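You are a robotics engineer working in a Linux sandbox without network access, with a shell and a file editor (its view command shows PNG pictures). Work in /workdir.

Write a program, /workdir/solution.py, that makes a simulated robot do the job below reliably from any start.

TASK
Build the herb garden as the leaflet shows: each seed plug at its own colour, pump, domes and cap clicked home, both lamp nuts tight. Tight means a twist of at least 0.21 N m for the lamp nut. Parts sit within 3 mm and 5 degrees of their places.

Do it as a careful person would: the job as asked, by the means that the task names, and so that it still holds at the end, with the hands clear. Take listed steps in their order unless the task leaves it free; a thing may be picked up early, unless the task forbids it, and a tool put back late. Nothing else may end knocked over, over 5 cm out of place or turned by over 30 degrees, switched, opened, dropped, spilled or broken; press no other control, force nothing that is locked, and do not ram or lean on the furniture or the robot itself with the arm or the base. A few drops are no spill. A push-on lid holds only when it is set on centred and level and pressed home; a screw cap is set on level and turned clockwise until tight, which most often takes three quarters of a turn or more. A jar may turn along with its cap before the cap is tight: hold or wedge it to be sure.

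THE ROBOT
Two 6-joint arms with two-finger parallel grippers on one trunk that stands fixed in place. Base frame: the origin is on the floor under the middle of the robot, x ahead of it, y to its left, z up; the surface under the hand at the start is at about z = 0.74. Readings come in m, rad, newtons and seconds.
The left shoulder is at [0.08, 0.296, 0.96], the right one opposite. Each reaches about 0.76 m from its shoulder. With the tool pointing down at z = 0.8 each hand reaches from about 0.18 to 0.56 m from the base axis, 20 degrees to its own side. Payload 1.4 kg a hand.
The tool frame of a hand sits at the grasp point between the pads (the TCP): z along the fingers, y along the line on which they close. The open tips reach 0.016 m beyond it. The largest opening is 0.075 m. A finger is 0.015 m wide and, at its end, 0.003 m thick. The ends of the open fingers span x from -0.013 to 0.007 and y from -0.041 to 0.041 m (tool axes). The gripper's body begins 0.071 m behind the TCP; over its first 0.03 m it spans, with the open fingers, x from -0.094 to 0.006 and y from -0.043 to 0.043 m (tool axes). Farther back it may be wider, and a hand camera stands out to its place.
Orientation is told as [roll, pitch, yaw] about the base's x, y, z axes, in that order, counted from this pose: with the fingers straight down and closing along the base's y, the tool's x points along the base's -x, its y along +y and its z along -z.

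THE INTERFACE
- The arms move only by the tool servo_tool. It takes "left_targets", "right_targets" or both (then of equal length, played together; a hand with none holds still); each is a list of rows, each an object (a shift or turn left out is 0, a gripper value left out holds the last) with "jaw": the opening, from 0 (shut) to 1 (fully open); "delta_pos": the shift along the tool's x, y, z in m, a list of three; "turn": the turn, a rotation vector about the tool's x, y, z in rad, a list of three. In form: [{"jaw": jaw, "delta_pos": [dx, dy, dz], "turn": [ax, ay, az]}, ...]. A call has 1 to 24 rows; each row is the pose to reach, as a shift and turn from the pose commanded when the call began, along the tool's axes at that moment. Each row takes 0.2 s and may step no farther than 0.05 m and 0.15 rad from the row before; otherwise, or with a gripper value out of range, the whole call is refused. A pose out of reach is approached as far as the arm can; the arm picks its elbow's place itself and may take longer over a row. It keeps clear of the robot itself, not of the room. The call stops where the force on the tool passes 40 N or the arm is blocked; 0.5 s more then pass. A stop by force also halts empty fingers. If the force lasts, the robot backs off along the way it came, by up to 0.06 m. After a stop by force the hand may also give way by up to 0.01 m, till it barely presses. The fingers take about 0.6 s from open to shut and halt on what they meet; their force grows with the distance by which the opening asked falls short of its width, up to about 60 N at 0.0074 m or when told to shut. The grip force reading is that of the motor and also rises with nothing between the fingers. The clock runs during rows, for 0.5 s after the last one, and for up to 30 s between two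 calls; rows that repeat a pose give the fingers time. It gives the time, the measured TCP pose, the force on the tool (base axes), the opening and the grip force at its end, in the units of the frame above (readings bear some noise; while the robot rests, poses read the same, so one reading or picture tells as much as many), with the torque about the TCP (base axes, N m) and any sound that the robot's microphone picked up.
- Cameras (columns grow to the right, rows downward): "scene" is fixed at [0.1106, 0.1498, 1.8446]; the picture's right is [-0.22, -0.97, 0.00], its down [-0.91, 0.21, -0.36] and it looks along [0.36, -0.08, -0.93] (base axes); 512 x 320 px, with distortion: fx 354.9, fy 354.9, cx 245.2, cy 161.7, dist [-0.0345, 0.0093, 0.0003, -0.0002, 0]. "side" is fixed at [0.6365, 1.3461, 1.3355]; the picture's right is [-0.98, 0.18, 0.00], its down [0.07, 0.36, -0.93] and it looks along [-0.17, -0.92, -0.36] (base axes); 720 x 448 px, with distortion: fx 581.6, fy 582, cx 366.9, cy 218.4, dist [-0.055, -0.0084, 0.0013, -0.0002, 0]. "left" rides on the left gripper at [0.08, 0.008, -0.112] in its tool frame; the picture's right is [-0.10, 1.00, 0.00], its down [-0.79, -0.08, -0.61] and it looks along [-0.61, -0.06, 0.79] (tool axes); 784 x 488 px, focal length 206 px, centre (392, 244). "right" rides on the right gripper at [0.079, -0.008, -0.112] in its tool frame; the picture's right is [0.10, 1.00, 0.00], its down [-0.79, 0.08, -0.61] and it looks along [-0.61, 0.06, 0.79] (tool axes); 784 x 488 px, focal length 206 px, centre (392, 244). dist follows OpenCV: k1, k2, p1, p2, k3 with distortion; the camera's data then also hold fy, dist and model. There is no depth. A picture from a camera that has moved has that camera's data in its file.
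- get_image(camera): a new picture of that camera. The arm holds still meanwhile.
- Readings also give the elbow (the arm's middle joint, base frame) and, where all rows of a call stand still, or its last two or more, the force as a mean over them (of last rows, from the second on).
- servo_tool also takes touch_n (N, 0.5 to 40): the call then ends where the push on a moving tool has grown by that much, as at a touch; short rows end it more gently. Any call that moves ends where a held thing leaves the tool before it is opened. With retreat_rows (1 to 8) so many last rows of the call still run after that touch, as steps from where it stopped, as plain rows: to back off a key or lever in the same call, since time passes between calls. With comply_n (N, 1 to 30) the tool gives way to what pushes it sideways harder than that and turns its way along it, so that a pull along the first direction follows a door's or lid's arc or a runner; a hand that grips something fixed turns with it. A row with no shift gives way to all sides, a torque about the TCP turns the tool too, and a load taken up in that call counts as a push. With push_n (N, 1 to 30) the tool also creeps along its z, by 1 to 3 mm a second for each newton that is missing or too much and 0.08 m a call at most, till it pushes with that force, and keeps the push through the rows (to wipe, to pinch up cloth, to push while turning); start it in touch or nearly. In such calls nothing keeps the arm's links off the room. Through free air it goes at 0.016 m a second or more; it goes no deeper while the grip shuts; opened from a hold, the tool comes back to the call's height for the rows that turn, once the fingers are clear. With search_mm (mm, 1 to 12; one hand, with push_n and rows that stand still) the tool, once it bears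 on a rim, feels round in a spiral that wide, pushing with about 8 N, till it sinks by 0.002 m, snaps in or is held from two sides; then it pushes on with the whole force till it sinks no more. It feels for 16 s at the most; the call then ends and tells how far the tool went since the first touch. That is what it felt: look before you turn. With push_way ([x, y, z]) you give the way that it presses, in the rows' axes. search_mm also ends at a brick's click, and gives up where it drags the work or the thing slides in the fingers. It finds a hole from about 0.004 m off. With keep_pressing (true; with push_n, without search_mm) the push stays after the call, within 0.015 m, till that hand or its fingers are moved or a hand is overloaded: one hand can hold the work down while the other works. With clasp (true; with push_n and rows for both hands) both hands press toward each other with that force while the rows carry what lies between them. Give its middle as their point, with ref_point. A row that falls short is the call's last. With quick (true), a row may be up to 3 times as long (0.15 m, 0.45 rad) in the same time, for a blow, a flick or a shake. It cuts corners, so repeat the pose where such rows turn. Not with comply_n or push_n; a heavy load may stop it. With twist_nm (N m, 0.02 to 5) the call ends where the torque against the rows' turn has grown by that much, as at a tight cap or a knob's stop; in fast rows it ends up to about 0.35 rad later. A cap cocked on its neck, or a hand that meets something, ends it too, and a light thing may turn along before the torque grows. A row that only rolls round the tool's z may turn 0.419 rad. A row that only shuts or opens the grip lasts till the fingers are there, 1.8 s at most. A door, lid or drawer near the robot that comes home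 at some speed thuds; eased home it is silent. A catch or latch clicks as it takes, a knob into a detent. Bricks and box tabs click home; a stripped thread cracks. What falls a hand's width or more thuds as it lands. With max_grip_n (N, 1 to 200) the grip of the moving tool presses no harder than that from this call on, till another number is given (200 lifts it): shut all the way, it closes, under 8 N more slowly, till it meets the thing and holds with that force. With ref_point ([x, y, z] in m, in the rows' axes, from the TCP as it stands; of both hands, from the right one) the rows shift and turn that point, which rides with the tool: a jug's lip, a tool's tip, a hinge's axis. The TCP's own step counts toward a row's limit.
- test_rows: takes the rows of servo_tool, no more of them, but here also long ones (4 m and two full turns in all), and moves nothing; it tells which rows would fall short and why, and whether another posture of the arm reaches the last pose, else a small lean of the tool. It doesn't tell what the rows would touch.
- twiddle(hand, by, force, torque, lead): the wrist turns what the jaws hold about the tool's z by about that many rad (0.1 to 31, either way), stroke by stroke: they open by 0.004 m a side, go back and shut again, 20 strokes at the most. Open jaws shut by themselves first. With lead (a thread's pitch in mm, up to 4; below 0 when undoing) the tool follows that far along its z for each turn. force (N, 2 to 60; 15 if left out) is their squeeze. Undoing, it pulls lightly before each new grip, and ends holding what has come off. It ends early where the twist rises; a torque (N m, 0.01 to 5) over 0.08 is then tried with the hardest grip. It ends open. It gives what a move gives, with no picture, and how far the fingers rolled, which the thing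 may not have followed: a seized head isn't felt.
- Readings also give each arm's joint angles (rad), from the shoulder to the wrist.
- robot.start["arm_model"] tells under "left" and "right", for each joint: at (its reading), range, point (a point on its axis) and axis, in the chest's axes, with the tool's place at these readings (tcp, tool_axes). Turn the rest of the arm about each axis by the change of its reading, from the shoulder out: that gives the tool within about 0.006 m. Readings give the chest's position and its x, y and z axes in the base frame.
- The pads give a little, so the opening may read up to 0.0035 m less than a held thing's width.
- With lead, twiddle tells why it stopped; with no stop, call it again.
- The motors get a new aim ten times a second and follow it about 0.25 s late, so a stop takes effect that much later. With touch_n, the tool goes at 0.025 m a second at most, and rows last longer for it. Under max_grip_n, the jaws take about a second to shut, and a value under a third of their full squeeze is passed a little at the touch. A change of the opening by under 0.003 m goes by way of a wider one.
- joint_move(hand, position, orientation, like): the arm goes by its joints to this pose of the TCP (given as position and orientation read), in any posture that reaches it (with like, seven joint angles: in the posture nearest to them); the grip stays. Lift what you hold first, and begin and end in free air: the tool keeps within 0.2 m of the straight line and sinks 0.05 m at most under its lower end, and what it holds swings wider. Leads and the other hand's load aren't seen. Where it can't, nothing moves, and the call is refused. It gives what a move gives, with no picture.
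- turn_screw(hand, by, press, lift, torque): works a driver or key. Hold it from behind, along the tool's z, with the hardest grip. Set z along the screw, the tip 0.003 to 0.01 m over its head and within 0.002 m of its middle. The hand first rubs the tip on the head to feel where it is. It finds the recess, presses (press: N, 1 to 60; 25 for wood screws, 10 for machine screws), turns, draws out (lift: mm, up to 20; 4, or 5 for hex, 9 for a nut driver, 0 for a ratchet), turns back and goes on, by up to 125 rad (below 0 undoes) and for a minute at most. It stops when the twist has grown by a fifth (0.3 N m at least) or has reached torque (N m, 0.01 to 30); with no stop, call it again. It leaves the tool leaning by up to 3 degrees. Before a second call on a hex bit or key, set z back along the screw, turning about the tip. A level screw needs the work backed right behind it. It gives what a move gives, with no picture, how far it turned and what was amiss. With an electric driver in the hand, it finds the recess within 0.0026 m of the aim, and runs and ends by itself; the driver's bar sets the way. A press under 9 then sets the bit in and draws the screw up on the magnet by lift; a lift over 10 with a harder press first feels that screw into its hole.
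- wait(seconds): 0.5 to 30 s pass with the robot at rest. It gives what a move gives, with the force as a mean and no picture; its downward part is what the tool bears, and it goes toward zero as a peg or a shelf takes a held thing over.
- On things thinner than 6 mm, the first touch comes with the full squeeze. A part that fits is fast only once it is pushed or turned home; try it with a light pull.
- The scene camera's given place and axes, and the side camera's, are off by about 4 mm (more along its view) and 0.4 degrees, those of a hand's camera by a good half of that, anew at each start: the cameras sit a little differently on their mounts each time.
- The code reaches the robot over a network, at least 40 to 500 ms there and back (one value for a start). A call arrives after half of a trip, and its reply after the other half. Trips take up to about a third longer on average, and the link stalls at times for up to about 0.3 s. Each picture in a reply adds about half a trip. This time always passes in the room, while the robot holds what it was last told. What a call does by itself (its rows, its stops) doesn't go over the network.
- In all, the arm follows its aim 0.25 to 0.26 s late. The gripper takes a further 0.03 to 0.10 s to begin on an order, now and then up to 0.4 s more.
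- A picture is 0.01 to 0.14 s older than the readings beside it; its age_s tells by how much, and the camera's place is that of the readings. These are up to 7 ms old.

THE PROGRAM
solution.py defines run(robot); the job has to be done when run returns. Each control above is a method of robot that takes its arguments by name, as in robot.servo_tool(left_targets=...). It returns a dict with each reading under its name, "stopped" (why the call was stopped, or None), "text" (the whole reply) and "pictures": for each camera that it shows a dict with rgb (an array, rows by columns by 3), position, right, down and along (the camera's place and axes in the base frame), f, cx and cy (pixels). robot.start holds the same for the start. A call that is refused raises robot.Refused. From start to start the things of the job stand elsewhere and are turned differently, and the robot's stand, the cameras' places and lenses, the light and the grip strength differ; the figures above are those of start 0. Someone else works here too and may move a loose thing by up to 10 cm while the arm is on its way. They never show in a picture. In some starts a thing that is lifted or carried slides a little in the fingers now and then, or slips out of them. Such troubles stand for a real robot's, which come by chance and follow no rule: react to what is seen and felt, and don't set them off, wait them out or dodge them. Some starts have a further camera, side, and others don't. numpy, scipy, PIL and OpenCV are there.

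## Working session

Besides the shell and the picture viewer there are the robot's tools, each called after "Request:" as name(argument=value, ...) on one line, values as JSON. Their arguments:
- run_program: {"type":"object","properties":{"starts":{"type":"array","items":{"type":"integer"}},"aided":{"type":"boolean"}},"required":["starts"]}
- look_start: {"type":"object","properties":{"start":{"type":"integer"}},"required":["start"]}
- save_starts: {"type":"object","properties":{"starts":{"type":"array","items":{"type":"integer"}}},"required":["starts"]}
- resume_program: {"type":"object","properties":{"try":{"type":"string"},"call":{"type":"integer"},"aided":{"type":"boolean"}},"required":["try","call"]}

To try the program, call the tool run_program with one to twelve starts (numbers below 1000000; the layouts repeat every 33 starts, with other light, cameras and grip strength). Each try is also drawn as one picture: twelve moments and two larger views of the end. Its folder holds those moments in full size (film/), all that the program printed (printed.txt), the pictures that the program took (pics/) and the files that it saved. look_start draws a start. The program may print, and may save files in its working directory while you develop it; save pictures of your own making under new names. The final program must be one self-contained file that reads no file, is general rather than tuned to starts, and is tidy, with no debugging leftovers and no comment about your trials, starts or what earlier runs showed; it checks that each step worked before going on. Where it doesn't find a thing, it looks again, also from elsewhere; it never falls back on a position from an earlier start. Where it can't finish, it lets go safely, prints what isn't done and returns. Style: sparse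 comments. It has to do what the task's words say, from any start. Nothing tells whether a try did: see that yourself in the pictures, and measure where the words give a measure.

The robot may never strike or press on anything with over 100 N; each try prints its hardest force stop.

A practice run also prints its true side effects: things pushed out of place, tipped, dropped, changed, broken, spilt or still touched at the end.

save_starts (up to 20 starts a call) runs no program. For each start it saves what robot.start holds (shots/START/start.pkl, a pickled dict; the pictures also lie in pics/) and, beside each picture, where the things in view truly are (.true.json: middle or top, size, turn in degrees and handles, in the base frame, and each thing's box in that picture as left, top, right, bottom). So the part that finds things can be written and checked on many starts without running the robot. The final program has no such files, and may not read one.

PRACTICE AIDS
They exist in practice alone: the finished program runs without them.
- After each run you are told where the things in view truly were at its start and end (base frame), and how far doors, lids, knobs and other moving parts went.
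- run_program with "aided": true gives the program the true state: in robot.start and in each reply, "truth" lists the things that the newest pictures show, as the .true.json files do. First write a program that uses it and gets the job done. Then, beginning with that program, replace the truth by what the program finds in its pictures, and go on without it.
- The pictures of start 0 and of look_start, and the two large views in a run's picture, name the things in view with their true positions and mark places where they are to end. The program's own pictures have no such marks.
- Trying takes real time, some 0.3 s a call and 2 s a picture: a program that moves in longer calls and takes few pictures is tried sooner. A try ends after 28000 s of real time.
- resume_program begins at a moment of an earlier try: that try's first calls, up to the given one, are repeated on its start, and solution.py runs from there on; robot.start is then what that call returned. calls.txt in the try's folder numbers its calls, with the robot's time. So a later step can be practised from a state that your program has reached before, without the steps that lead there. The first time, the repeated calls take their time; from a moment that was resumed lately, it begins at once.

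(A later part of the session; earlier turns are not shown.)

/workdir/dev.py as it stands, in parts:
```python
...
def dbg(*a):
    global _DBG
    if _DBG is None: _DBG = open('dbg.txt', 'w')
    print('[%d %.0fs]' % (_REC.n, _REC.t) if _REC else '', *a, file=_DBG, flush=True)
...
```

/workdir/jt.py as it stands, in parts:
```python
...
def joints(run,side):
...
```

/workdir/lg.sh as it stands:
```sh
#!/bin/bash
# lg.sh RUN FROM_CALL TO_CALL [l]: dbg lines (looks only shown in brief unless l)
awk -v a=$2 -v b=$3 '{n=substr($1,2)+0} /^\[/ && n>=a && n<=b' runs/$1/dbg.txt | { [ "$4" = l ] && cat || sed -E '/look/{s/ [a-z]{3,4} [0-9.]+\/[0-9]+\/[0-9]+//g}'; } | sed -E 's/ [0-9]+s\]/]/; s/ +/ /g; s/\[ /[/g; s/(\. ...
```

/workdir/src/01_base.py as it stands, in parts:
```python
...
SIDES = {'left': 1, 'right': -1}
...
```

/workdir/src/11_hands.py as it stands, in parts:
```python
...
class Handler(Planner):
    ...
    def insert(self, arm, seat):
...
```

View /workdir/v/a.png

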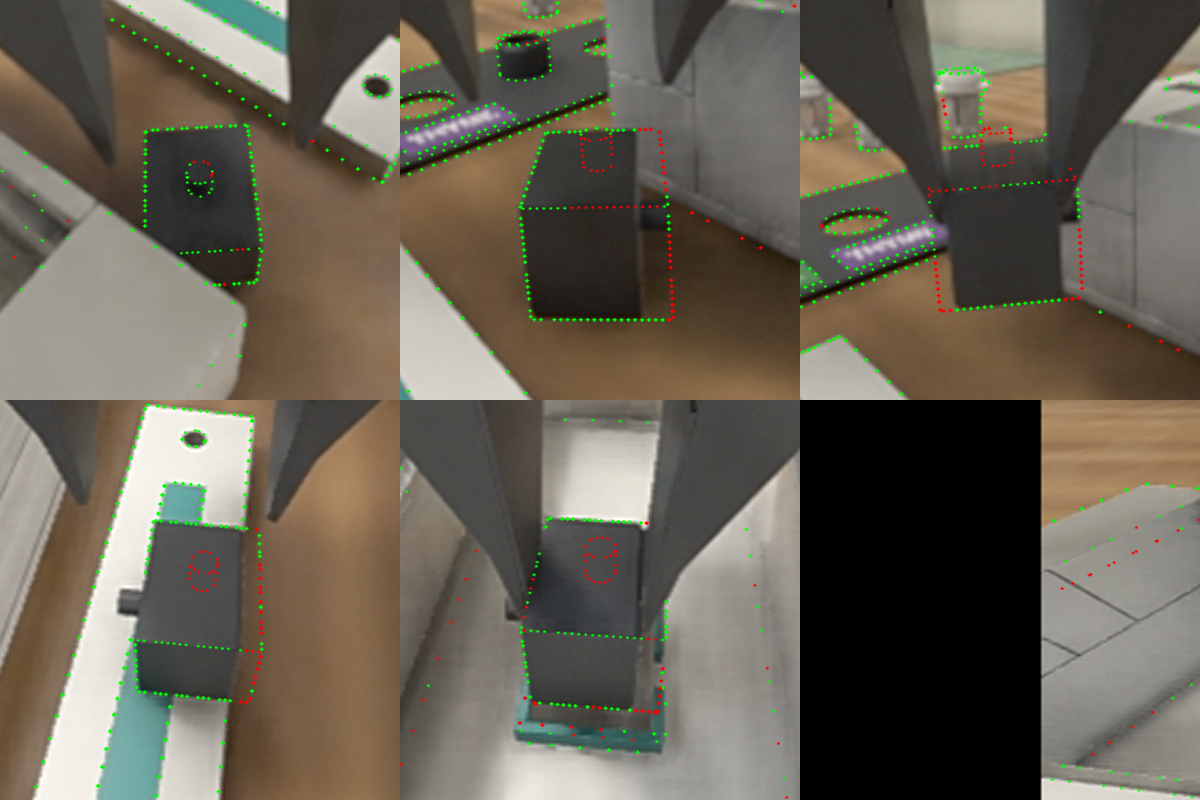

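```bash
cd /workdir && cat jt.py | head -20; python jt.py 026_start173 123 132 2>&1 | cut -c1-170; ./lg.sh 026_start173 120 126 l | cut -c1-140
```

```text
"""jt.py RUN SIDE FROM TO: per call, change of q and aim - q in mrad"""
from off import *
def joints(run,side):
    L=readlog(run);a=Arm.__new__(Arm);a.side,a.sign=side,SIDES[side];aim=q=a.angles(L[0][2]);out=[]
    for n,(name,kw,r) in enumerate(L):
        if name in('get_image','start'): continue
        rows=kw.get(side+'_targets');q0,q=q,a.angles(r)
        aims=[aim]+[inverse(forward(aim)@small(np.r_[w['delta_pos'],w['turn']])) for w in rows or []]
        aim=q if r['stopped'] else aims[-1]
        if 'aims' in r: aim=r['aims'][side]
        out.append((n,q0,q,np.array(aims),r))
    return out
if __name__=='__main__':
    np.set_printoptions(formatter={'float':lambda x:'%5.0f'%x})
    for n,q0,q,aims,r in joints(sys.argv[1],sys.argv[2]):
        if int(sys.argv[3])<=n<=int(sys.argv[4]): print(n,len(aims)-1,'dq',(q-q0)*1e3,'lag',(aims[-1]-q)*1e3,'F',np.array(r[sys.argv[2]+'_contact_force']))
Traceback (most recent call last):
  File "/workdir/jt.py", line 15, in <module>
    for n,q0,q,aims,r in joints(sys.argv[1],sys.argv[2]):
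                         ~~~~~~^^^^^^^^^^^^^^^^^^^^^^^^^
  File "/workdir/jt.py", line 4, in joints
    L=readlog(run);a=Arm.__new__(Arm);a.side,a.sign=side,SIDES[side];aim=q=a.angles(L[0][2]);out=[]
                                                         ~~~~~^^^^^^
KeyError: '123'
[120] look r bar 0.99/237/0 basi 0.97/116/1 tank 0.85/108/4 thym 0.29/49/4 NUT 0.93/73/0
[120] SAVED cleared
[122] sought tank 0.00 0.83 [0.24 -4.74 1.60 0.19 -0.03 -0.27]
[122] look l deck 0.93/307/1 rack 0.00/0/0 dill 0.82/29/2 dome 0.94/48/1 TANK 0.83/231/0
[123] look r rack 0.73/27/1 thym 0.77/118/0 post 0.95/15/0 dill 0.95/91/3 TANK 0.86/243/1
[124] approach [5.70 -7.07 7.63] [1.71 -3.19 4.19]
[125] approach [5.71 -8.92 6.90] [2.01 -1.72 4.08]
[126] approach [2.38 -8.30 0.03] [2.07 -1.71 4.10]
```

```bash
cd /workdir && ./lg.sh 026_start165 436 447 | cut -c1-100; echo; ./lg.sh 026_start190 195 235 | grep -v "line up \[" | cut -c1-100; echo;  ./lg.sh 026_start190 712 740 | grep -v "line up \[" | cut -c1-100
```

```text
[436] SAVED dill dome
[436] pick dome right lean 40 cost 2.2 [0.67 -0.24 0.74 ]
[438] look r DOME 0.94/108/2
[439] approach [-0.04 -0.57 0.14]
[440] gripped dome [-1.09]
[442] look r DOME 0.92/80/2
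[442] in hand [-2.07 0.12 1.76 -0.02 0.63 0.12]
[442] set down dome [0.49 -0.24 0.74 ]
[444] look r DOME 0.89/85/0
[445] approach [-3.08 0.79 -7.12]
[446] approach [-5.28 1.07 -6.56]
[446] MISHAP in hand the dome met something on its way down

[195] look l DECK 0.81/208/0
[196] approach [-1.51 0.07 -2.88]
[197] approach [-3.27 0.87 -3.31]
[198] approach [-3.07 0.74 -2.62]
[199] approach [-3.3 0.73 -3.26]
[200] approach [-2.90 2.67 -3.04]
[204] look l DECK 0.82/223/7
[204] pick deck left lean 20 cost 1.8 [0.46 -0.00 0.81 ]
[206] look l DECK 0.87/268/5
[207] approach [0.15 0.63 -1.36]
[208] gripped deck [0.09]
[210] look l DECK 0.81/245/0
[210] in hand [-0.61 0.26 -0.43 0.70 -0.40 -0.15]
[212] look l TANK 0.41/11/2 DECK 0.80/246/0
[212] MISHAP in hand the tank is not where it should be
[215] look l DECK 0.82/244/0
[217] look l TANK 0.41/8/5 DECK 0.79/214/0
[218] approach [-0.65 1.13 -2.52]
[219] look l TANK 0.85/34/7 DECK 0.79/246/0
[219] line up seen [1.36 0.22] turn 0.09 tilt [0.08 0.83] height 9.7
[230] look l TANK 0.85/34/4 DECK 0.79/245/0
[230] line up seen [-0.30 0.94] turn 0.02 tilt [0.11 1.11] height 8.6
[231] sunk 5.6
[232] sunk 5.7
[234] look l TANK 0.83/39/3 DECK 0.74/248/1
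[234] line up seen [-0.99 1.44] turn 0.16 tilt [-0.14 0.58] height 5.2

[713] look r DOME 0.97/76/1
[713] in hand [-0.96 0.09 0.68 -0.15 -0.53 0.11]
[713] set down dome [0.48 -0.41 0.74 ]
[713] tight route -0.00 25
[715] look r DOME 0.96/77/0
[716] approach [1.11 -1.33 -0.12]
[719] look r DOME 0.97/104/1
[719] pick dome right lean 10 cost 0.0 [0.48 -0.40 0.74 ]
[721] look r DOME 0.97/107/0
[722] approach [-0.33 0.39 0.70]
[723] gripped dome [-1.89]
[725] look r DOME 0.97/88/0
[725] in hand [-1.05 0.06 1.40 -0.13 -0.72 0.04]
[727] sought basket 0.60 0.80 [1.81 -9.43 -1.27 -7.47 -5.82 0. ]
[727] look r BASKET 0.76/24/3 DOME 0.90/82/2
[728] approach [-0.07 -1.15 1.08]
[730] sunk 7.8
[731] approach [-2.59 -1.85 1.47]
[732] look r BASKET 0.00/0/0 DOME 0.86/85/2
[732] line up seen [-0.63 0.40] turn -0.00 tilt [-10.61 3.69] height 5.2
[733] sunk 2.7
[734] pressed 16 [-3.03 -3.77 -2.67 0.41 -0.92 -0.09] 
[735] down [4.43 0.71 6.08]
[738] sought dome 0.76 0.96 [1.42 -4.22 4.99 -4.30 -11.26 7.38]
[738] look r BASKET 0.00/0/0 DOME 0.92/110/0
[738] in seat [3.68 0.43 4.73] [2.51 -11.32]
[738] MISHAP in hand the dome did not click home
[739] MISHAP chive dome the dome did not click home
```

```bash
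cd /workdir && python jt.py 026_start173 left 121 132 2>&1 | cut -c1-120; python - <<'E'
from jt import *
print([e[2] for e in joints('026_start173','left') if e[0] in (124,130)])
E
./lg.sh 026_start190 230 470 | grep -E "sunk|MISHAP|pick|pressed|down|in seat|SAVED" | awk '{printf "%s ", $0}' | cut -c1-1500; echo; for s in 165 182 186; do awk '/SAVED pump/{f=1} /SAVED deck/{f=0} f' runs/026_start$s/dbg.txt | grep -E "sunk|MISHAP|pressed|  down|in seat|look.*TANK" | sed -E 's/ [a-z]{3,4} [0-9.]+\/[0-9]+\/[0-9]+//g; s/ [0-9]+s\]/]/; s/ +/ /g; s/(\.[0-9])[0-9]+/\1/g' | awk '{printf "%s ", $0}'; echo; done; python see.py 026_start190 217 234 204 406
```

```text
121 18 dq [ -696  1026  -502  -379    14   101] lag [  -18    50   -45    -6    -0    -7] F [  -10     3    -0]
124 2 dq [   -2     0    47   -19    -5    -3] lag [  -19    25   -22    -3   -13   -29] F [    6    -2     1]
125 5 dq [    3    -2    -0     3     3     0] lag [  -14    20   -35     7    -1   -16] F [    6    -1     1]
126 5 dq [    0    -1   -25    14     0    -0] lag [  -14    20   -13    -2    -2   -16] F [    6    -1     1]
127 5 dq [   10    -1    27   -31   -47     5] lag [   -9     1   -29     3   -13    -6] F [    6    -2    -0]
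128 5 dq [   -7     0   -18    36    40    -2] lag [  -17    20   -23    -4     7   -19] F [    2    -1     0]
129 5 dq [   -0    -2     9   -12     6    -2] lag [  -17    23   -32     8     1   -17] F [    5    -2     2]
130 4 dq [   -2    -5    63   -47    -4   -10] lag [  -23    55     1   -64     7   -19] F [    6    -1     9]
131 5 dq [    0    -9    17   -14     0     2] lag [  -15    69    -5   -66     5    -8] F [    1     0     9]
132 2 dq [    9   -21    32   -24   -16     8] lag [   -6    20   -32    24    15    -7] F [    6    -2     1]
[array([-0.2338,  0.9983,  0.9061,  1.0649,  0.0073,  0.105 ]), array([-0.229 ,  0.988 ,  0.9619,  1.0279,  0.0052,  0.096 ])]
[231] sunk 5.6 [232] sunk 5.7 [247] sunk 0.5 [248] sunk 0.5 [259] sunk 0.6 [260] sunk 0.7 [265] sunk -0.1 [266] sunk 0.0 [272] sunk 0.6 [273] sunk 0.6 [286] sunk 3.4 [287] sunk 3.5 [302] sunk 0.0 [303] sunk 1.9 [311] sunk 3.5 [312] sunk 3.6 [319] sunk 4.0 [320] sunk 4.0 [331] sunk 0.3 [332] sunk 0.3 [341] sunk 3.8 [342] sunk 3.4 [347] sunk 3.9 [348] sunk 4.7 [355] sunk 0.3 [356] sunk 0.3 [367] sunk 1.5 [368] sunk 2.2 [375] sunk 3.0 [376] sunk 3.1 [377] MISHAP in hand a part does not go into its place [382] MISHAP in hand the tank is not where it should be [383] MISHAP deck the tank is not where it should be [385] set down deck [0.46 0. 0.81 ] [415] pick deck left lean 20 cost 0.8 [0.46 -0.00 0.80] [435] sunk 6.5 [436] pressed 4 [-0.17 -2.66 0.65 0.17 0.34 0.17]  [437] down [-0.13 -1.64 0.68] [438] in seat [0.97 -0.62 0.73] [-0.16 0.00] [441] in seat [0.78 -0.42 0.35] [-0.10 0.37] [441] SAVED deck [441] in seat [-163.57 -63.65 -30.69] [0.14 -0.27] [441] pick basket left lean 10 cost 0.0 [0.40 0.28 0.74 ] [455] sunk 7.7 [456] down [-1.50 -0.56 2.05] [459] in seat [0.55 0.22 -2.49 ] [-0.08 2.46] [459] SAVED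 basil basket [459] in seat [-242.57 89.53 -37.39] [0.04 2.32] [459] pick basket left lean 10 cost 0.1 [0.55 0.3 0.74 ] 

[160] look l TANK 0.8/35/2 DECK 0.8/294/0 [162] look l TANK 0.9/33/1 DECK 0.8/298/0 [164] look l TANK 0.8/53/0 DECK 0.7/297/0 [165] sunk 1.9 [166] sunk 3.4 [168] look l TANK 0.9/43/1 DECK 0.7/266/5 [174] look l TANK 0.9/49/4 DECK 0.8/295/1 [175] sunk 3.3 [176] sunk 4.0 [178] look l TANK 0.9/54/1 DECK 0.8/294/1 [179] sunk 4.1 [180] sunk 4.1 [182] look l TANK 0.9/58/3 DECK 0.8/298/0 [188] look l TANK 0.9/53/1 DECK 0.8/295/0 [189] sunk 6.3 [190] pressed 4 [ 2.0 -0.6 0.5 0.6 -0.0 0.1]  [191] down [-1.7 1.4 -0.8] [192] look l TANK 0.9/65/1 DECK 0.8/271/0 [192] in seat [-1.8 -0.8 -0.1] [-0.0 0.4] [195] look l TANK 0.9/80/0 DECK 0.8/292/1 [195] in seat [-0.7 -0.7 0.0] [-0.2 0.0 ] 
[150] look l TANK 0.7/8/3 DECK 0.8/237/0 [155] look l TANK 0.8/33/0 DECK 0.8/238/0 [162] look l TANK 0.9/33/0 DECK 0.8/242/0 [163] sunk 3.4 [164] sunk 2.3 [166] look l TANK 0.8/33/0 DECK 0.7/216/1 [175] look l TANK 0.8/34/0 DECK 0.8/242/2 [177] look l TANK 0.8/33/0 DECK 0.8/241/1 [178] sunk 2.9 [179] sunk 3.4 [181] look l TANK 0.8/53/3 DECK 0.7/241/2 [201] look l TANK 0.9/36/0 DECK 0.8/243/12 [202] sunk 0.6 [203] sunk -0.2 [205] look l TANK 0.8/47/1 DECK 0.7/243/1 [218] look l TANK 0.9/33/0 DECK 0.8/243/0 [219] sunk 3.5 [220] sunk 4.2 [222] look l TANK 0.8/35/2 DECK 0.8/242/0 [230] look l TANK 0.8/35/0 DECK 0.8/241/1 [231] sunk -0.4 [232] sunk 0.2 [234] look l TANK 0.8/56/0 DECK 0.7/244/0 [239] look l TANK 0.8/34/0 DECK 0.8/238/1 [240] sunk 2.9 [241] sunk 2.9 [243] look l TANK 0.8/34/0 DECK 0.8/242/0 [247] look l TANK 0.9/36/0 DECK 0.8/242/0 [257] look l TANK 0.8/38/0 DECK 0.8/242/6 [258] sunk 5.3 [259] sunk 5.9 [261] look l TANK 0.9/58/1 DECK 0.7/244/0 [275] look l TANK 0.8/35/0 DECK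 0.8/240/0 [276] sunk 5.3 [277] sunk 4.3 [279] look l TANK 0.8/43/1 DECK 0.7/241/0 [287] look l TANK 0.9/55/1 DECK 0.8/240/3 [298] look l TANK 0.9/45/0 DECK 0.8/228/4 [299] sunk 7.3 [300] pressed 4 [-1.7 -2.4 2.0 0.2 0.0 0.2]  [301] down [-1.0 -1.6 0.0] [302] look l TANK 0.8/72/0 DECK 0.7/232/0 [302] in seat [ 1.3 -0.5 0.1] [-0.1 0.1] [305] look l TANK 0.9/74/0 DECK 0.7/231/2 [305] in seat [ 1.0 -0.6 -0.1] [-0.0 0.1] 
[455] look l TANK 0.8/37/3 DECK 0.8/289/0 [457] look l TANK 0.9/32/1 DECK 0.8/284/0 [461] look l TANK 0.8/55/2 DECK 0.7/287/0 [472] look l TANK 0.8/57/0 DECK 0.7/287/0 [476] look l TANK 0.8/54/0 DECK 0.7/288/0 [477] sunk -0.2 [478] sunk -0.1 [480] look l TANK 0.8/50/0 DECK 0.7/271/1 [485] look l TANK 0.9/47/1 DECK 0.7/291/0 [486] sunk 6.3 [487] pressed 4 [ 1.0 0.0 -0.4 -0.0 0.3 0.0]  [488] down [-0.0 0.9 1.0] [489] look l TANK 0.9/64/8 DECK 0.8/262/0 [489] in seat [ 0.1 -0.8 0.5] [-0.0 -0.1] [492] look l TANK 0.9/79/2 DECK 0.8/282/0 [492] in seat [-0.0 -0.6 0.1 ] [-0.2 -0.2] 
```

View /workdir/v/a.png

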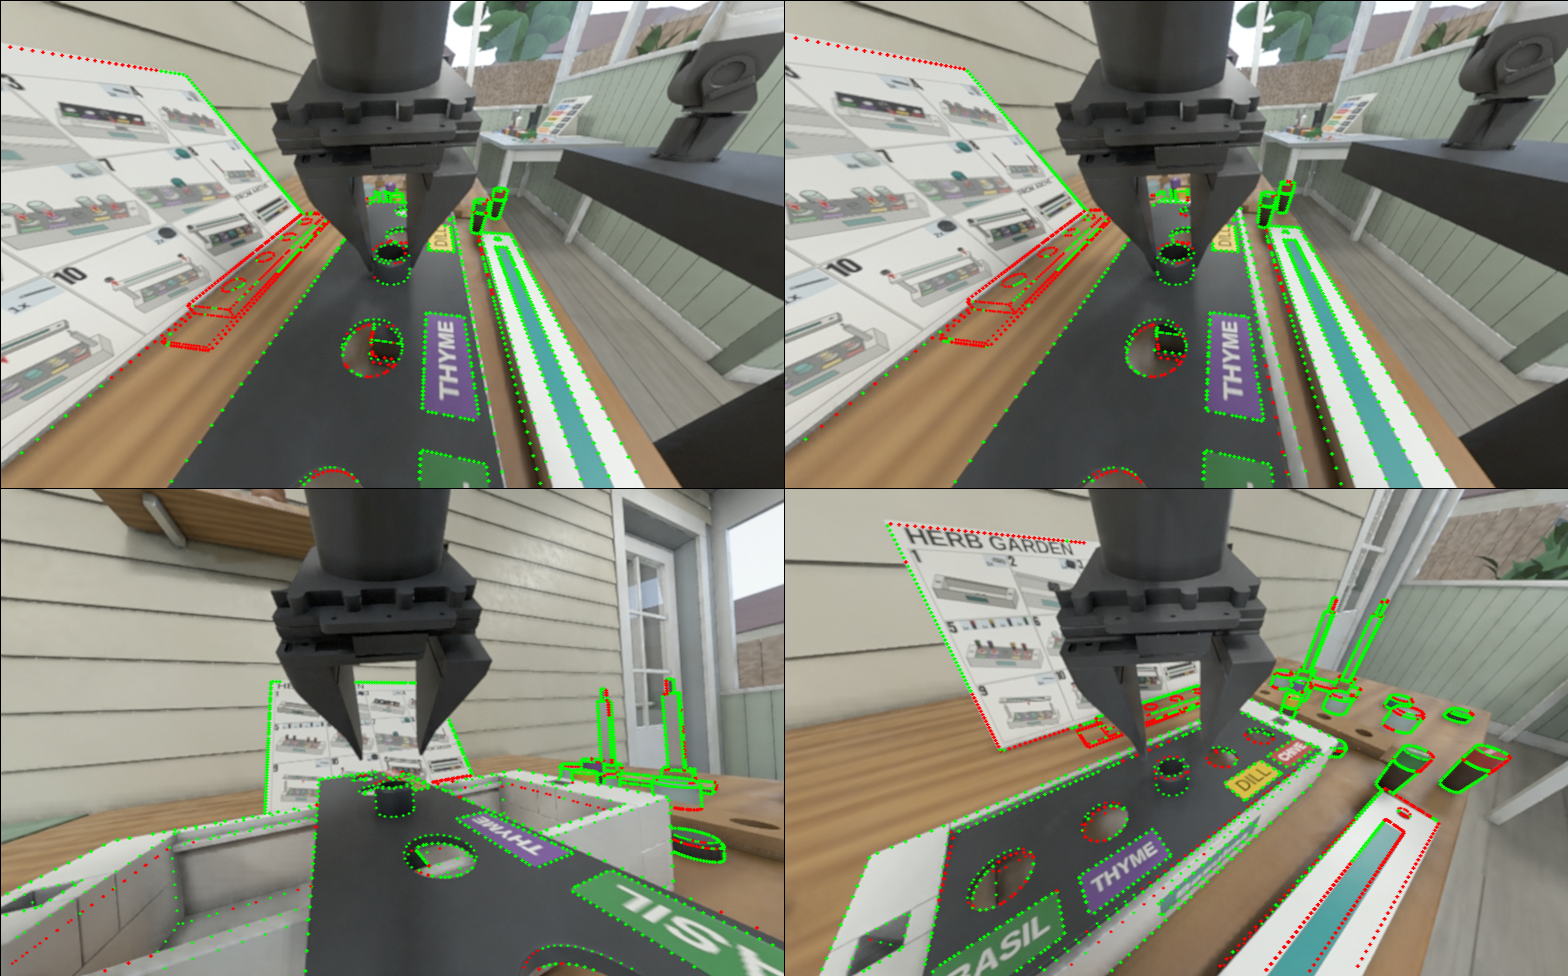

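```bash
cd /workdir && tail -n +27 v/det.txt | sed -E 's/ \| weak//; s/ rack[.0-9]+ [-0-9.,]+//' ; cat > exp/trims.py <<'E'
import sys;sys.path.insert(0,'/workdir')
from jt import *
rows=[]
for run in [r.split('/')[-1] for g in sys.argv[1:] for r in sorted(glob.glob('/workdir/runs/'+g))]:
  for side in SIDES:
    R=[]
    for n,q0,q,aims,r in joints(run,side):
        if len(aims)==6 and np.allclose(aims[1],aims[2],atol=1e-5) and np.allclose(aims[4],aims[5],atol=1e-5):
            way=np.round((aims[4]-aims[3])/0.01); R.append(np.r_[way,(aims[5]-q)*1e3,(q-q0)*1e3,(aims[5]-q0)*1e3])
    R=np.array(R)
    if len(R)>25:
        print(run[9:],side[0],len(R),*['j%d%s %4.1f±%.1f'%(j+1,'+-'[w<0],(w*R[R[:,j]==w,6+j]).mean(),R[R[:,j]==w,6+j].std()) for j in (3,4) for w in (1,-1)],'idle',R[:,12:15].std(0).round(1),[R[R[:,j]==0,12+j].std().round(1) for j in (3,4)])
        rows.append(R)
R=rows[-1];np.set_printoptions(formatter={'float':lambda x:'%3.0f'%x},linewidth=200)
for j in (3,4):
    m=R[:,j]==1;o=np.argsort(R[m,18+j]);print(j,R[m,18+j][o][:40]);print(j,R[m,6+j][o][:40])
E
python exp/trims.py "026_*"
```

```text
123 L24 t8 miss | dz -0.2
127 L28 t8 miss | dz -0.1
124 L25 t8 miss rack.78 thyme.42 0.50,-0.33 | dz -0.3
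128 L29 t8 miss | dz -0.2
125 L26 t8 miss rack.85 basil.46 0.43,-0.29 | dz -0.1
129 L30 t8 miss | dz -0.2
130 L31 t8 miss rack.88 chive.46 0.44,-0.33 | dz -0.1
142 L10 t8 miss | dz -0.2
131 L32 t8 miss | dz -0.2
144 L12 t8 miss | dz -0.1
152 L20 t9 miss rack.79 baske.44 chive.42 baske.46 0.38,-0.24 | dz -0.2 basket[0.256 0.542]
134 L2 t8 miss | dz -0.2
165 L0 t8 miss | dz 0.0
141 L9 t9 miss rack.71 baske.31 0.40,-0.17 | dz -0.2
190 L25 t9 miss | dz -0.3
173 L8 t10 miss rack.95 baske.38 0.41,-0.23 | dz 0.0
178 L13 t13 miss rack.98 dill.34 0.46,-0.27 | dz -0.1
182 L17 t9 miss | dz -0.2
186 L21 t9 miss rack.99 chive.44 0.45,-0.28 | dz -0.1
141 l 147 j4+ 30.7±4.6 j4- 25.3±6.5 j5+ 27.0±4.6 j5- 16.4±4.4 idle [1.1 0.5 0.5] [np.float64(0.9), np.float64(2.2)]
144 l 34 j4+ 12.9±3.0 j4- 16.8±7.4 j5+ 16.3±2.6 j5- 12.3±3.0 idle [1.1 0.7 2. ] [np.float64(2.7), np.float64(1.6)]
165 l 30 j4+ 12.8±4.0 j4- 13.6±5.7 j5+ 12.8±1.7 j5- 14.2±2.6 idle [1.  0.8 0.6] [np.float64(0.8), np.float64(1.2)]
173 l 119 j4+ 18.3±12.2 j4- 12.7±13.3 j5+ 10.2±3.6 j5- 21.8±7.0 idle [3.7 2.2 5.8] [np.float64(8.2), np.float64(0.8)]
182 l 115 j4+  8.5±9.7 j4- 17.8±6.8 j5+  7.2±2.3 j5- 13.3±2.8 idle [ 1.3  2.6 10.3] [np.float64(4.0), np.float64(0.7)]
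182 r 40 j4+ 11.3±6.2 j4- 18.9±7.9 j5+ 10.0±2.4 j5- 13.0±6.1 idle [1.2 1.3 3.1] [np.float64(nan), np.float64(0.5)]
186 l 40 j4+  8.8±4.9 j4- 16.8±4.3 j5+ 11.9±2.3 j5-  9.3±2.0 idle [0.9 1.  2.2] [np.float64(nan), np.float64(1.5)]
190 l 99 j4+  9.1±5.1 j4- 14.9±5.1 j5+  8.7±3.2 j5- 15.1±3.1 idle [1.2 0.9 2.5] [np.float64(0.9), np.float64(1.3)]
190 r 35 j4+  9.9±2.8 j4- 12.9±4.6 j5+  9.5±2.6 j5- 10.6±1.8 idle [1.3 0.9 2.6] [np.float64(1.1), np.float64(1.1)]
3 [ 14  19  21  22  28  32]
3 [ 11   6  12   8  14   8]
4 [ 12  13  15  15  17  17  18  18  19  20  21  22  23  24  32]
4 [  9  11   8  11   8   7   9  13   5   6  12  13   7  10  13]
numpy/_core/_methods.py:222: RuntimeWarning: Degrees of freedom <= 0 for slice
  ret = _var(a, axis=axis, dtype=dtype, out=out, ddof=ddof,
numpy/_core/_methods.py:180: RuntimeWarning: invalid value encountered in divide
  arrmean = um.true_divide(arrmean, div, out=arrmean,
numpy/_core/_methods.py:214: RuntimeWarning: invalid value encountered in scalar divide
  ret = ret.dtype.type(ret / rcount)
```

```bash
cd /workdir && python - <<'E'
from jt import *
np.set_printoptions(formatter={'float':lambda x:'%4.0f'%x})
for run,side,a,b in (('026_start182','left',182,200),('026_start190','left',220,229),('026_start190','right',600,660)):
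  first=1
  for n,q0,q,aims,r in joints(run,side):
    if a<=n<=b and len(aims)==6 and np.allclose(aims[1],aims[2],atol=1e-5):
        if first: print(run,q*1e3);first=0
        print(n,'way',((aims[4]-aims[3])/0.01)[3:],'aim-q0',(aims[5]-q0)*1e3,'dq',(q-q0)*1e3,'lag',((aims[-1]-q)*1e3)[1:])
E
```

```text
026_start182 [-616 1049  773  981 -248 -613]
184 way [   1   -1    1] aim-q0 [  -0  -12   -4   14  -19   18] dq [  -2    2   -2    9   -7    8] lag [ -13   -3    5  -12   10]
185 way [  -0    1   -0] aim-q0 [   1  -13   -5   -7   18    2] dq [   1    0   -2    2   10    0] lag [ -13   -3   -9    8    2]
186 way [   0   -1    0] aim-q0 [  -0  -13   -5   -9  -22    2] dq [  -3   -0   -0   -0   -5   -0] lag [ -13   -4   -9  -17    2]
187 way [  -0    1   -0] aim-q0 [   0  -13   -4   -9   20    3] dq [   2   -2    4   -2    9    0] lag [ -11   -9   -7   12    3]
188 way [  -1   -1    0] aim-q0 [  -1  -11   -8  -21  -25    2] dq [  -0    0    3   -0  -12   -0] lag [ -11  -11  -21  -13    2]
189 way [  -1    0   -0] aim-q0 [  -1  -11   -8  -24   -1    2] dq [  -2    2    9  -16    0    0] lag [ -13  -17   -8   -1    2]
190 way [   1    1   -0] aim-q0 [   1  -12   -8   11   19    2] dq [   0   -0    0   11   15    0] lag [ -12   -8   -0    4    2]
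191 way [  -1   -1    0] aim-q0 [   1  -12   -8  -22  -20    2] dq [   0    2   -7   -9   -7   -0] lag [ -14   -1  -13  -13    2]
192 way [   1   -0    0] aim-q0 [   0  -13   -5   14   -3    2] dq [   1    1    9   -2   -0    0] lag [ -14  -14   16   -3    2]
193 way [   1   -1    0] aim-q0 [  -1  -13   -8   11  -21    2] dq [   0   -1   14  -23   -1   -0] lag [ -12  -22   35  -20    2]
195 way [   1    1   -0] aim-q0 [   1  -11   -5   24   14    1] dq [  -0    2    2    3    9    0] lag [ -13   -7   20    5    0]
196 way [   1   -1    0] aim-q0 [   1  -13   -7   21  -21    1] dq [   4   -0   -5   11  -13   -0] lag [ -13   -1   10   -8    1]
197 way [   0   -1    0] aim-q0 [  -0  -12   -5   -4  -24   -0] dq [  -2   -2    3   -2  -12    0] lag [ -10   -8   -3  -12   -0]
198 way [  -0    1   -0] aim-q0 [   1  -10   -8   -6   22   -1] dq [   2    0   -7    0   14    0] lag [ -10   -1   -6    8   -1]
199 way [   1   -1    0] aim-q0 [  -0  -10   -5   18  -21   -1] dq [  -2   -2   -0   17   -7   -0] lag [  -9   -4    1  -14   -1]
200 way [  -1    1   -0] aim-q0 [   1  -10   -4  -27   16   -2] dq [   0    2   -9   -7    9    0] lag [ -12    4  -20    7   -2]
026_start190 [-628  831 1166  771 -199 -668]
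220 way [  -1    1   -0] aim-q0 [  -1  -10   -5  -26   20   -1] dq [  -1   -0   -0  -18   12    0] lag [  -9   -4   -8    8   -1]
221 way [   1   -1    0] aim-q0 [   0   -9   -4   21  -25   -1] dq [   0    0    0   14   -9    0] lag [  -9   -5    7  -16   -1]
222 way [   0   -1    0] aim-q0 [   0   -9   -5   -6  -17   -1] dq [   0   -0   -0   -0    0   -0] lag [  -9   -4   -6  -17   -1]
223 way [   0   -1    0] aim-q0 [  -0   -9   -4   -7  -19   -3] dq [  -2   -0   -0   -0    0   -0] lag [  -9   -4   -6  -19   -3]
224 way [  -0    1   -0] aim-q0 [   1   -9   -4   -7   18   -2] dq [  -0    0    3   -1   12    0] lag [  -9   -8   -6    7   -2]
225 way [  -1   -1    0] aim-q0 [   1   -9   -7  -22  -25   -3] dq [   0   -0    2   -9  -12   -0] lag [  -9  -10  -13  -13   -3]
226 way [   1   -0    0] aim-q0 [   0   -9   -8   11   -1   -2] dq [  -0    0   -0   -7   -0   -0] lag [  -9   -8   19   -0   -2]
227 way [   1    1   -0] aim-q0 [   1   -9   -8   22   14   -2] dq [   0    0   -0   10    7   -0] lag [  -9   -8   12    7   -2]
228 way [   1   -1    0] aim-q0 [   0   -9   -8   13  -21   -3] dq [  -0   -0    0    6   -3    0] lag [  -9   -8    7  -18   -3]
229 way [  -1   -1    0] aim-q0 [   0   -9   -8  -22  -18   -3] dq [  -0    0   -0   -4   -2   -0] lag [  -9   -8  -18  -16   -3]
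026_start190 [-202 1100  972  859  -10  -73]
604 way [  -1   -1    0] aim-q0 [   1    0    2  -14  -20    1] dq [   2   -1    2   -3   -8   -1] lag [   2   -0  -11  -12    2]
```

```bash
cd /workdir && cat > steps.py <<'E'
"""steps.py RUNGLOB: per step: seconds/trims/dips"""
import sys,glob,re
for r in sorted(glob.glob('/workdir/runs/'+sys.argv[1])):
    out=[];t0=0;tr=dp=pk=0
    for l in open(r+'/dbg.txt'):
        m=re.match(r'\[(\d+) (\d+)s\]',l)
        tr+='line up  ' in l;dp+='sunk' in l;pk+='] pick' in l
        if 'SAVED' in l and 'cleared' not in l:
            w=l.split('SAVED')[1].split();t=int(m[2]);n=w[0][:4] if w[0] not in('basil','thyme','dill','chive') else w[1][:2]
            out.append('%s %d'%(n+'T'*(w[-1]=='tight'),t-t0)+('/%d/%d'%(tr,dp))*(dp>0)+'*'*(pk-1));t0=t;tr=dp=pk=0
    print(r.split('start')[1],' '.join(out))
E
python steps.py "026_*"; grep -h "in seat" runs/026_*/dbg.txt | python -c "
import sys,re
for l in sys.stdin:
    v=[float(x) for x in re.findall(r'-?\d+\.\d*(?:e-?\d+)?',l.split('seat')[1])]
    if abs(v[0])+abs(v[1])<15 and (abs(v[0])>2 or abs(v[1])>2 or abs(v[2])>2 or abs(v[3])>3.5 or abs(v[4])>3.5): print([round(x,1) for x in v],end=' ')
"; ./lg.sh 026_start144 218 232 | cut -c1-100
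```

```text
134 surv 24 tank 177**** post 77/9/1* post 50/10/1 lamp 31/6/1
141 surv 86 tank 139**** post 104/4/1* post 51/9/1 lamp 36/8/1
142 surv 35
144 surv 27 tank 202***** post 76/7/1* post 47/2/1 lamp 106/16/1
152 surv 26
165 surv 27 tank 178****** pump 39/5/2 deck 60/11/7 ba 30/4/1 ba 25/3/1 ba 26/2/1 ba 29/3/1 pl 25/3/2 pl 36/4/2 pl 63/3/2* pl 26/3/2 do 58/3/2* do 38/4/2 do 26/1/2 do 119/3/2* cap 39/2/1
173 surv 28 tank 300*****
178 surv 33
182 surv 32 tank 172**** pump 56/8/2 deck 270/99/17 ba 37/5/1 ba 27/3/1 ba 46/6/1 ba 31/2/1 pl 38/3/2 pl 43/4/2 pl 34/5/2 pl 31/4/2 do 68/7/2* do 70/1/2* do 84/16/4* do 37/4/2 cap 56/5/1
186 surv 100 tank 656****** pump 67/13/3 deck 80/20/3 ba 80/4/1 ba 33/3/1 ba 29/1/1 ba 31/2/1 pl 44/2/2 pl 34/2/2
190 surv 27 tank 207**** pump 48/10/3 deck 342/86/31** ba 28/2/1 ba 24/3/1 ba 33/3/1 ba 30/2/1 pl 41/7/2 pl 37/5/2 pl 31/4/2 pl 34/5/2 do 62/3/2* do 64/4/2* do 44/5/2 do 133/16/8** cap 37/3/1
[0.1, 0.0, 0.2, 1.0, 4.9] [0.6, 0.2, -2.5, -0.1, 2.5] [3.7, 0.4, 4.7, 2.5, -11.3] [218] approach [1.14 -1.32 0.73] [-0.05 -0.00 0.71]
[219] gripped bar [0.0, -0.19]
[221] look l POST 0.95/36/0 BAR 0.56/148/0
[222] look r POST 0.88/21/0 BAR 0.98/147/0
[224] look l POST 0.87/110/0 BAR 0.51/140/0
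[225] look r POST 0.86/105/0 BAR 0.81/151/2
[227] look l POST 0.88/56/0 BAR 0.44/139/0
[230] MISHAP lamp bar the bar is not where it should be
```

```bash
cd /workdir && wc -l src/*.py && ls exp
```

```text
   170 src/01_base.py
   176 src/02_belief.py
   124 src/03_solids.py
    99 src/04_parts.py
   200 src/05_view.py
    89 src/06_calib.py
   306 src/07_world.py
   187 src/08_arm.py
   177 src/09_motion.py
   135 src/10_grasps.py
   272 src/11_hands.py
   373 src/12_job.py
  2308 total
a3.py
a5.py
ab.py
ab2.py
base0.py
base1.py
bench.py
cache.py
cols.py
common.py
det.py
dims0.py
dims1.py
dims2.py
dims3.py
e1.py
e2.py
e3.py
e4.py
e5.py
e6.py
fake.py
fitfinger.py
fitk.py
fitk2.py
lag.py
manh.py
ortho.py
r.py
refit.py
sfm.py
surveys.txt
sv.py
trims.py
```

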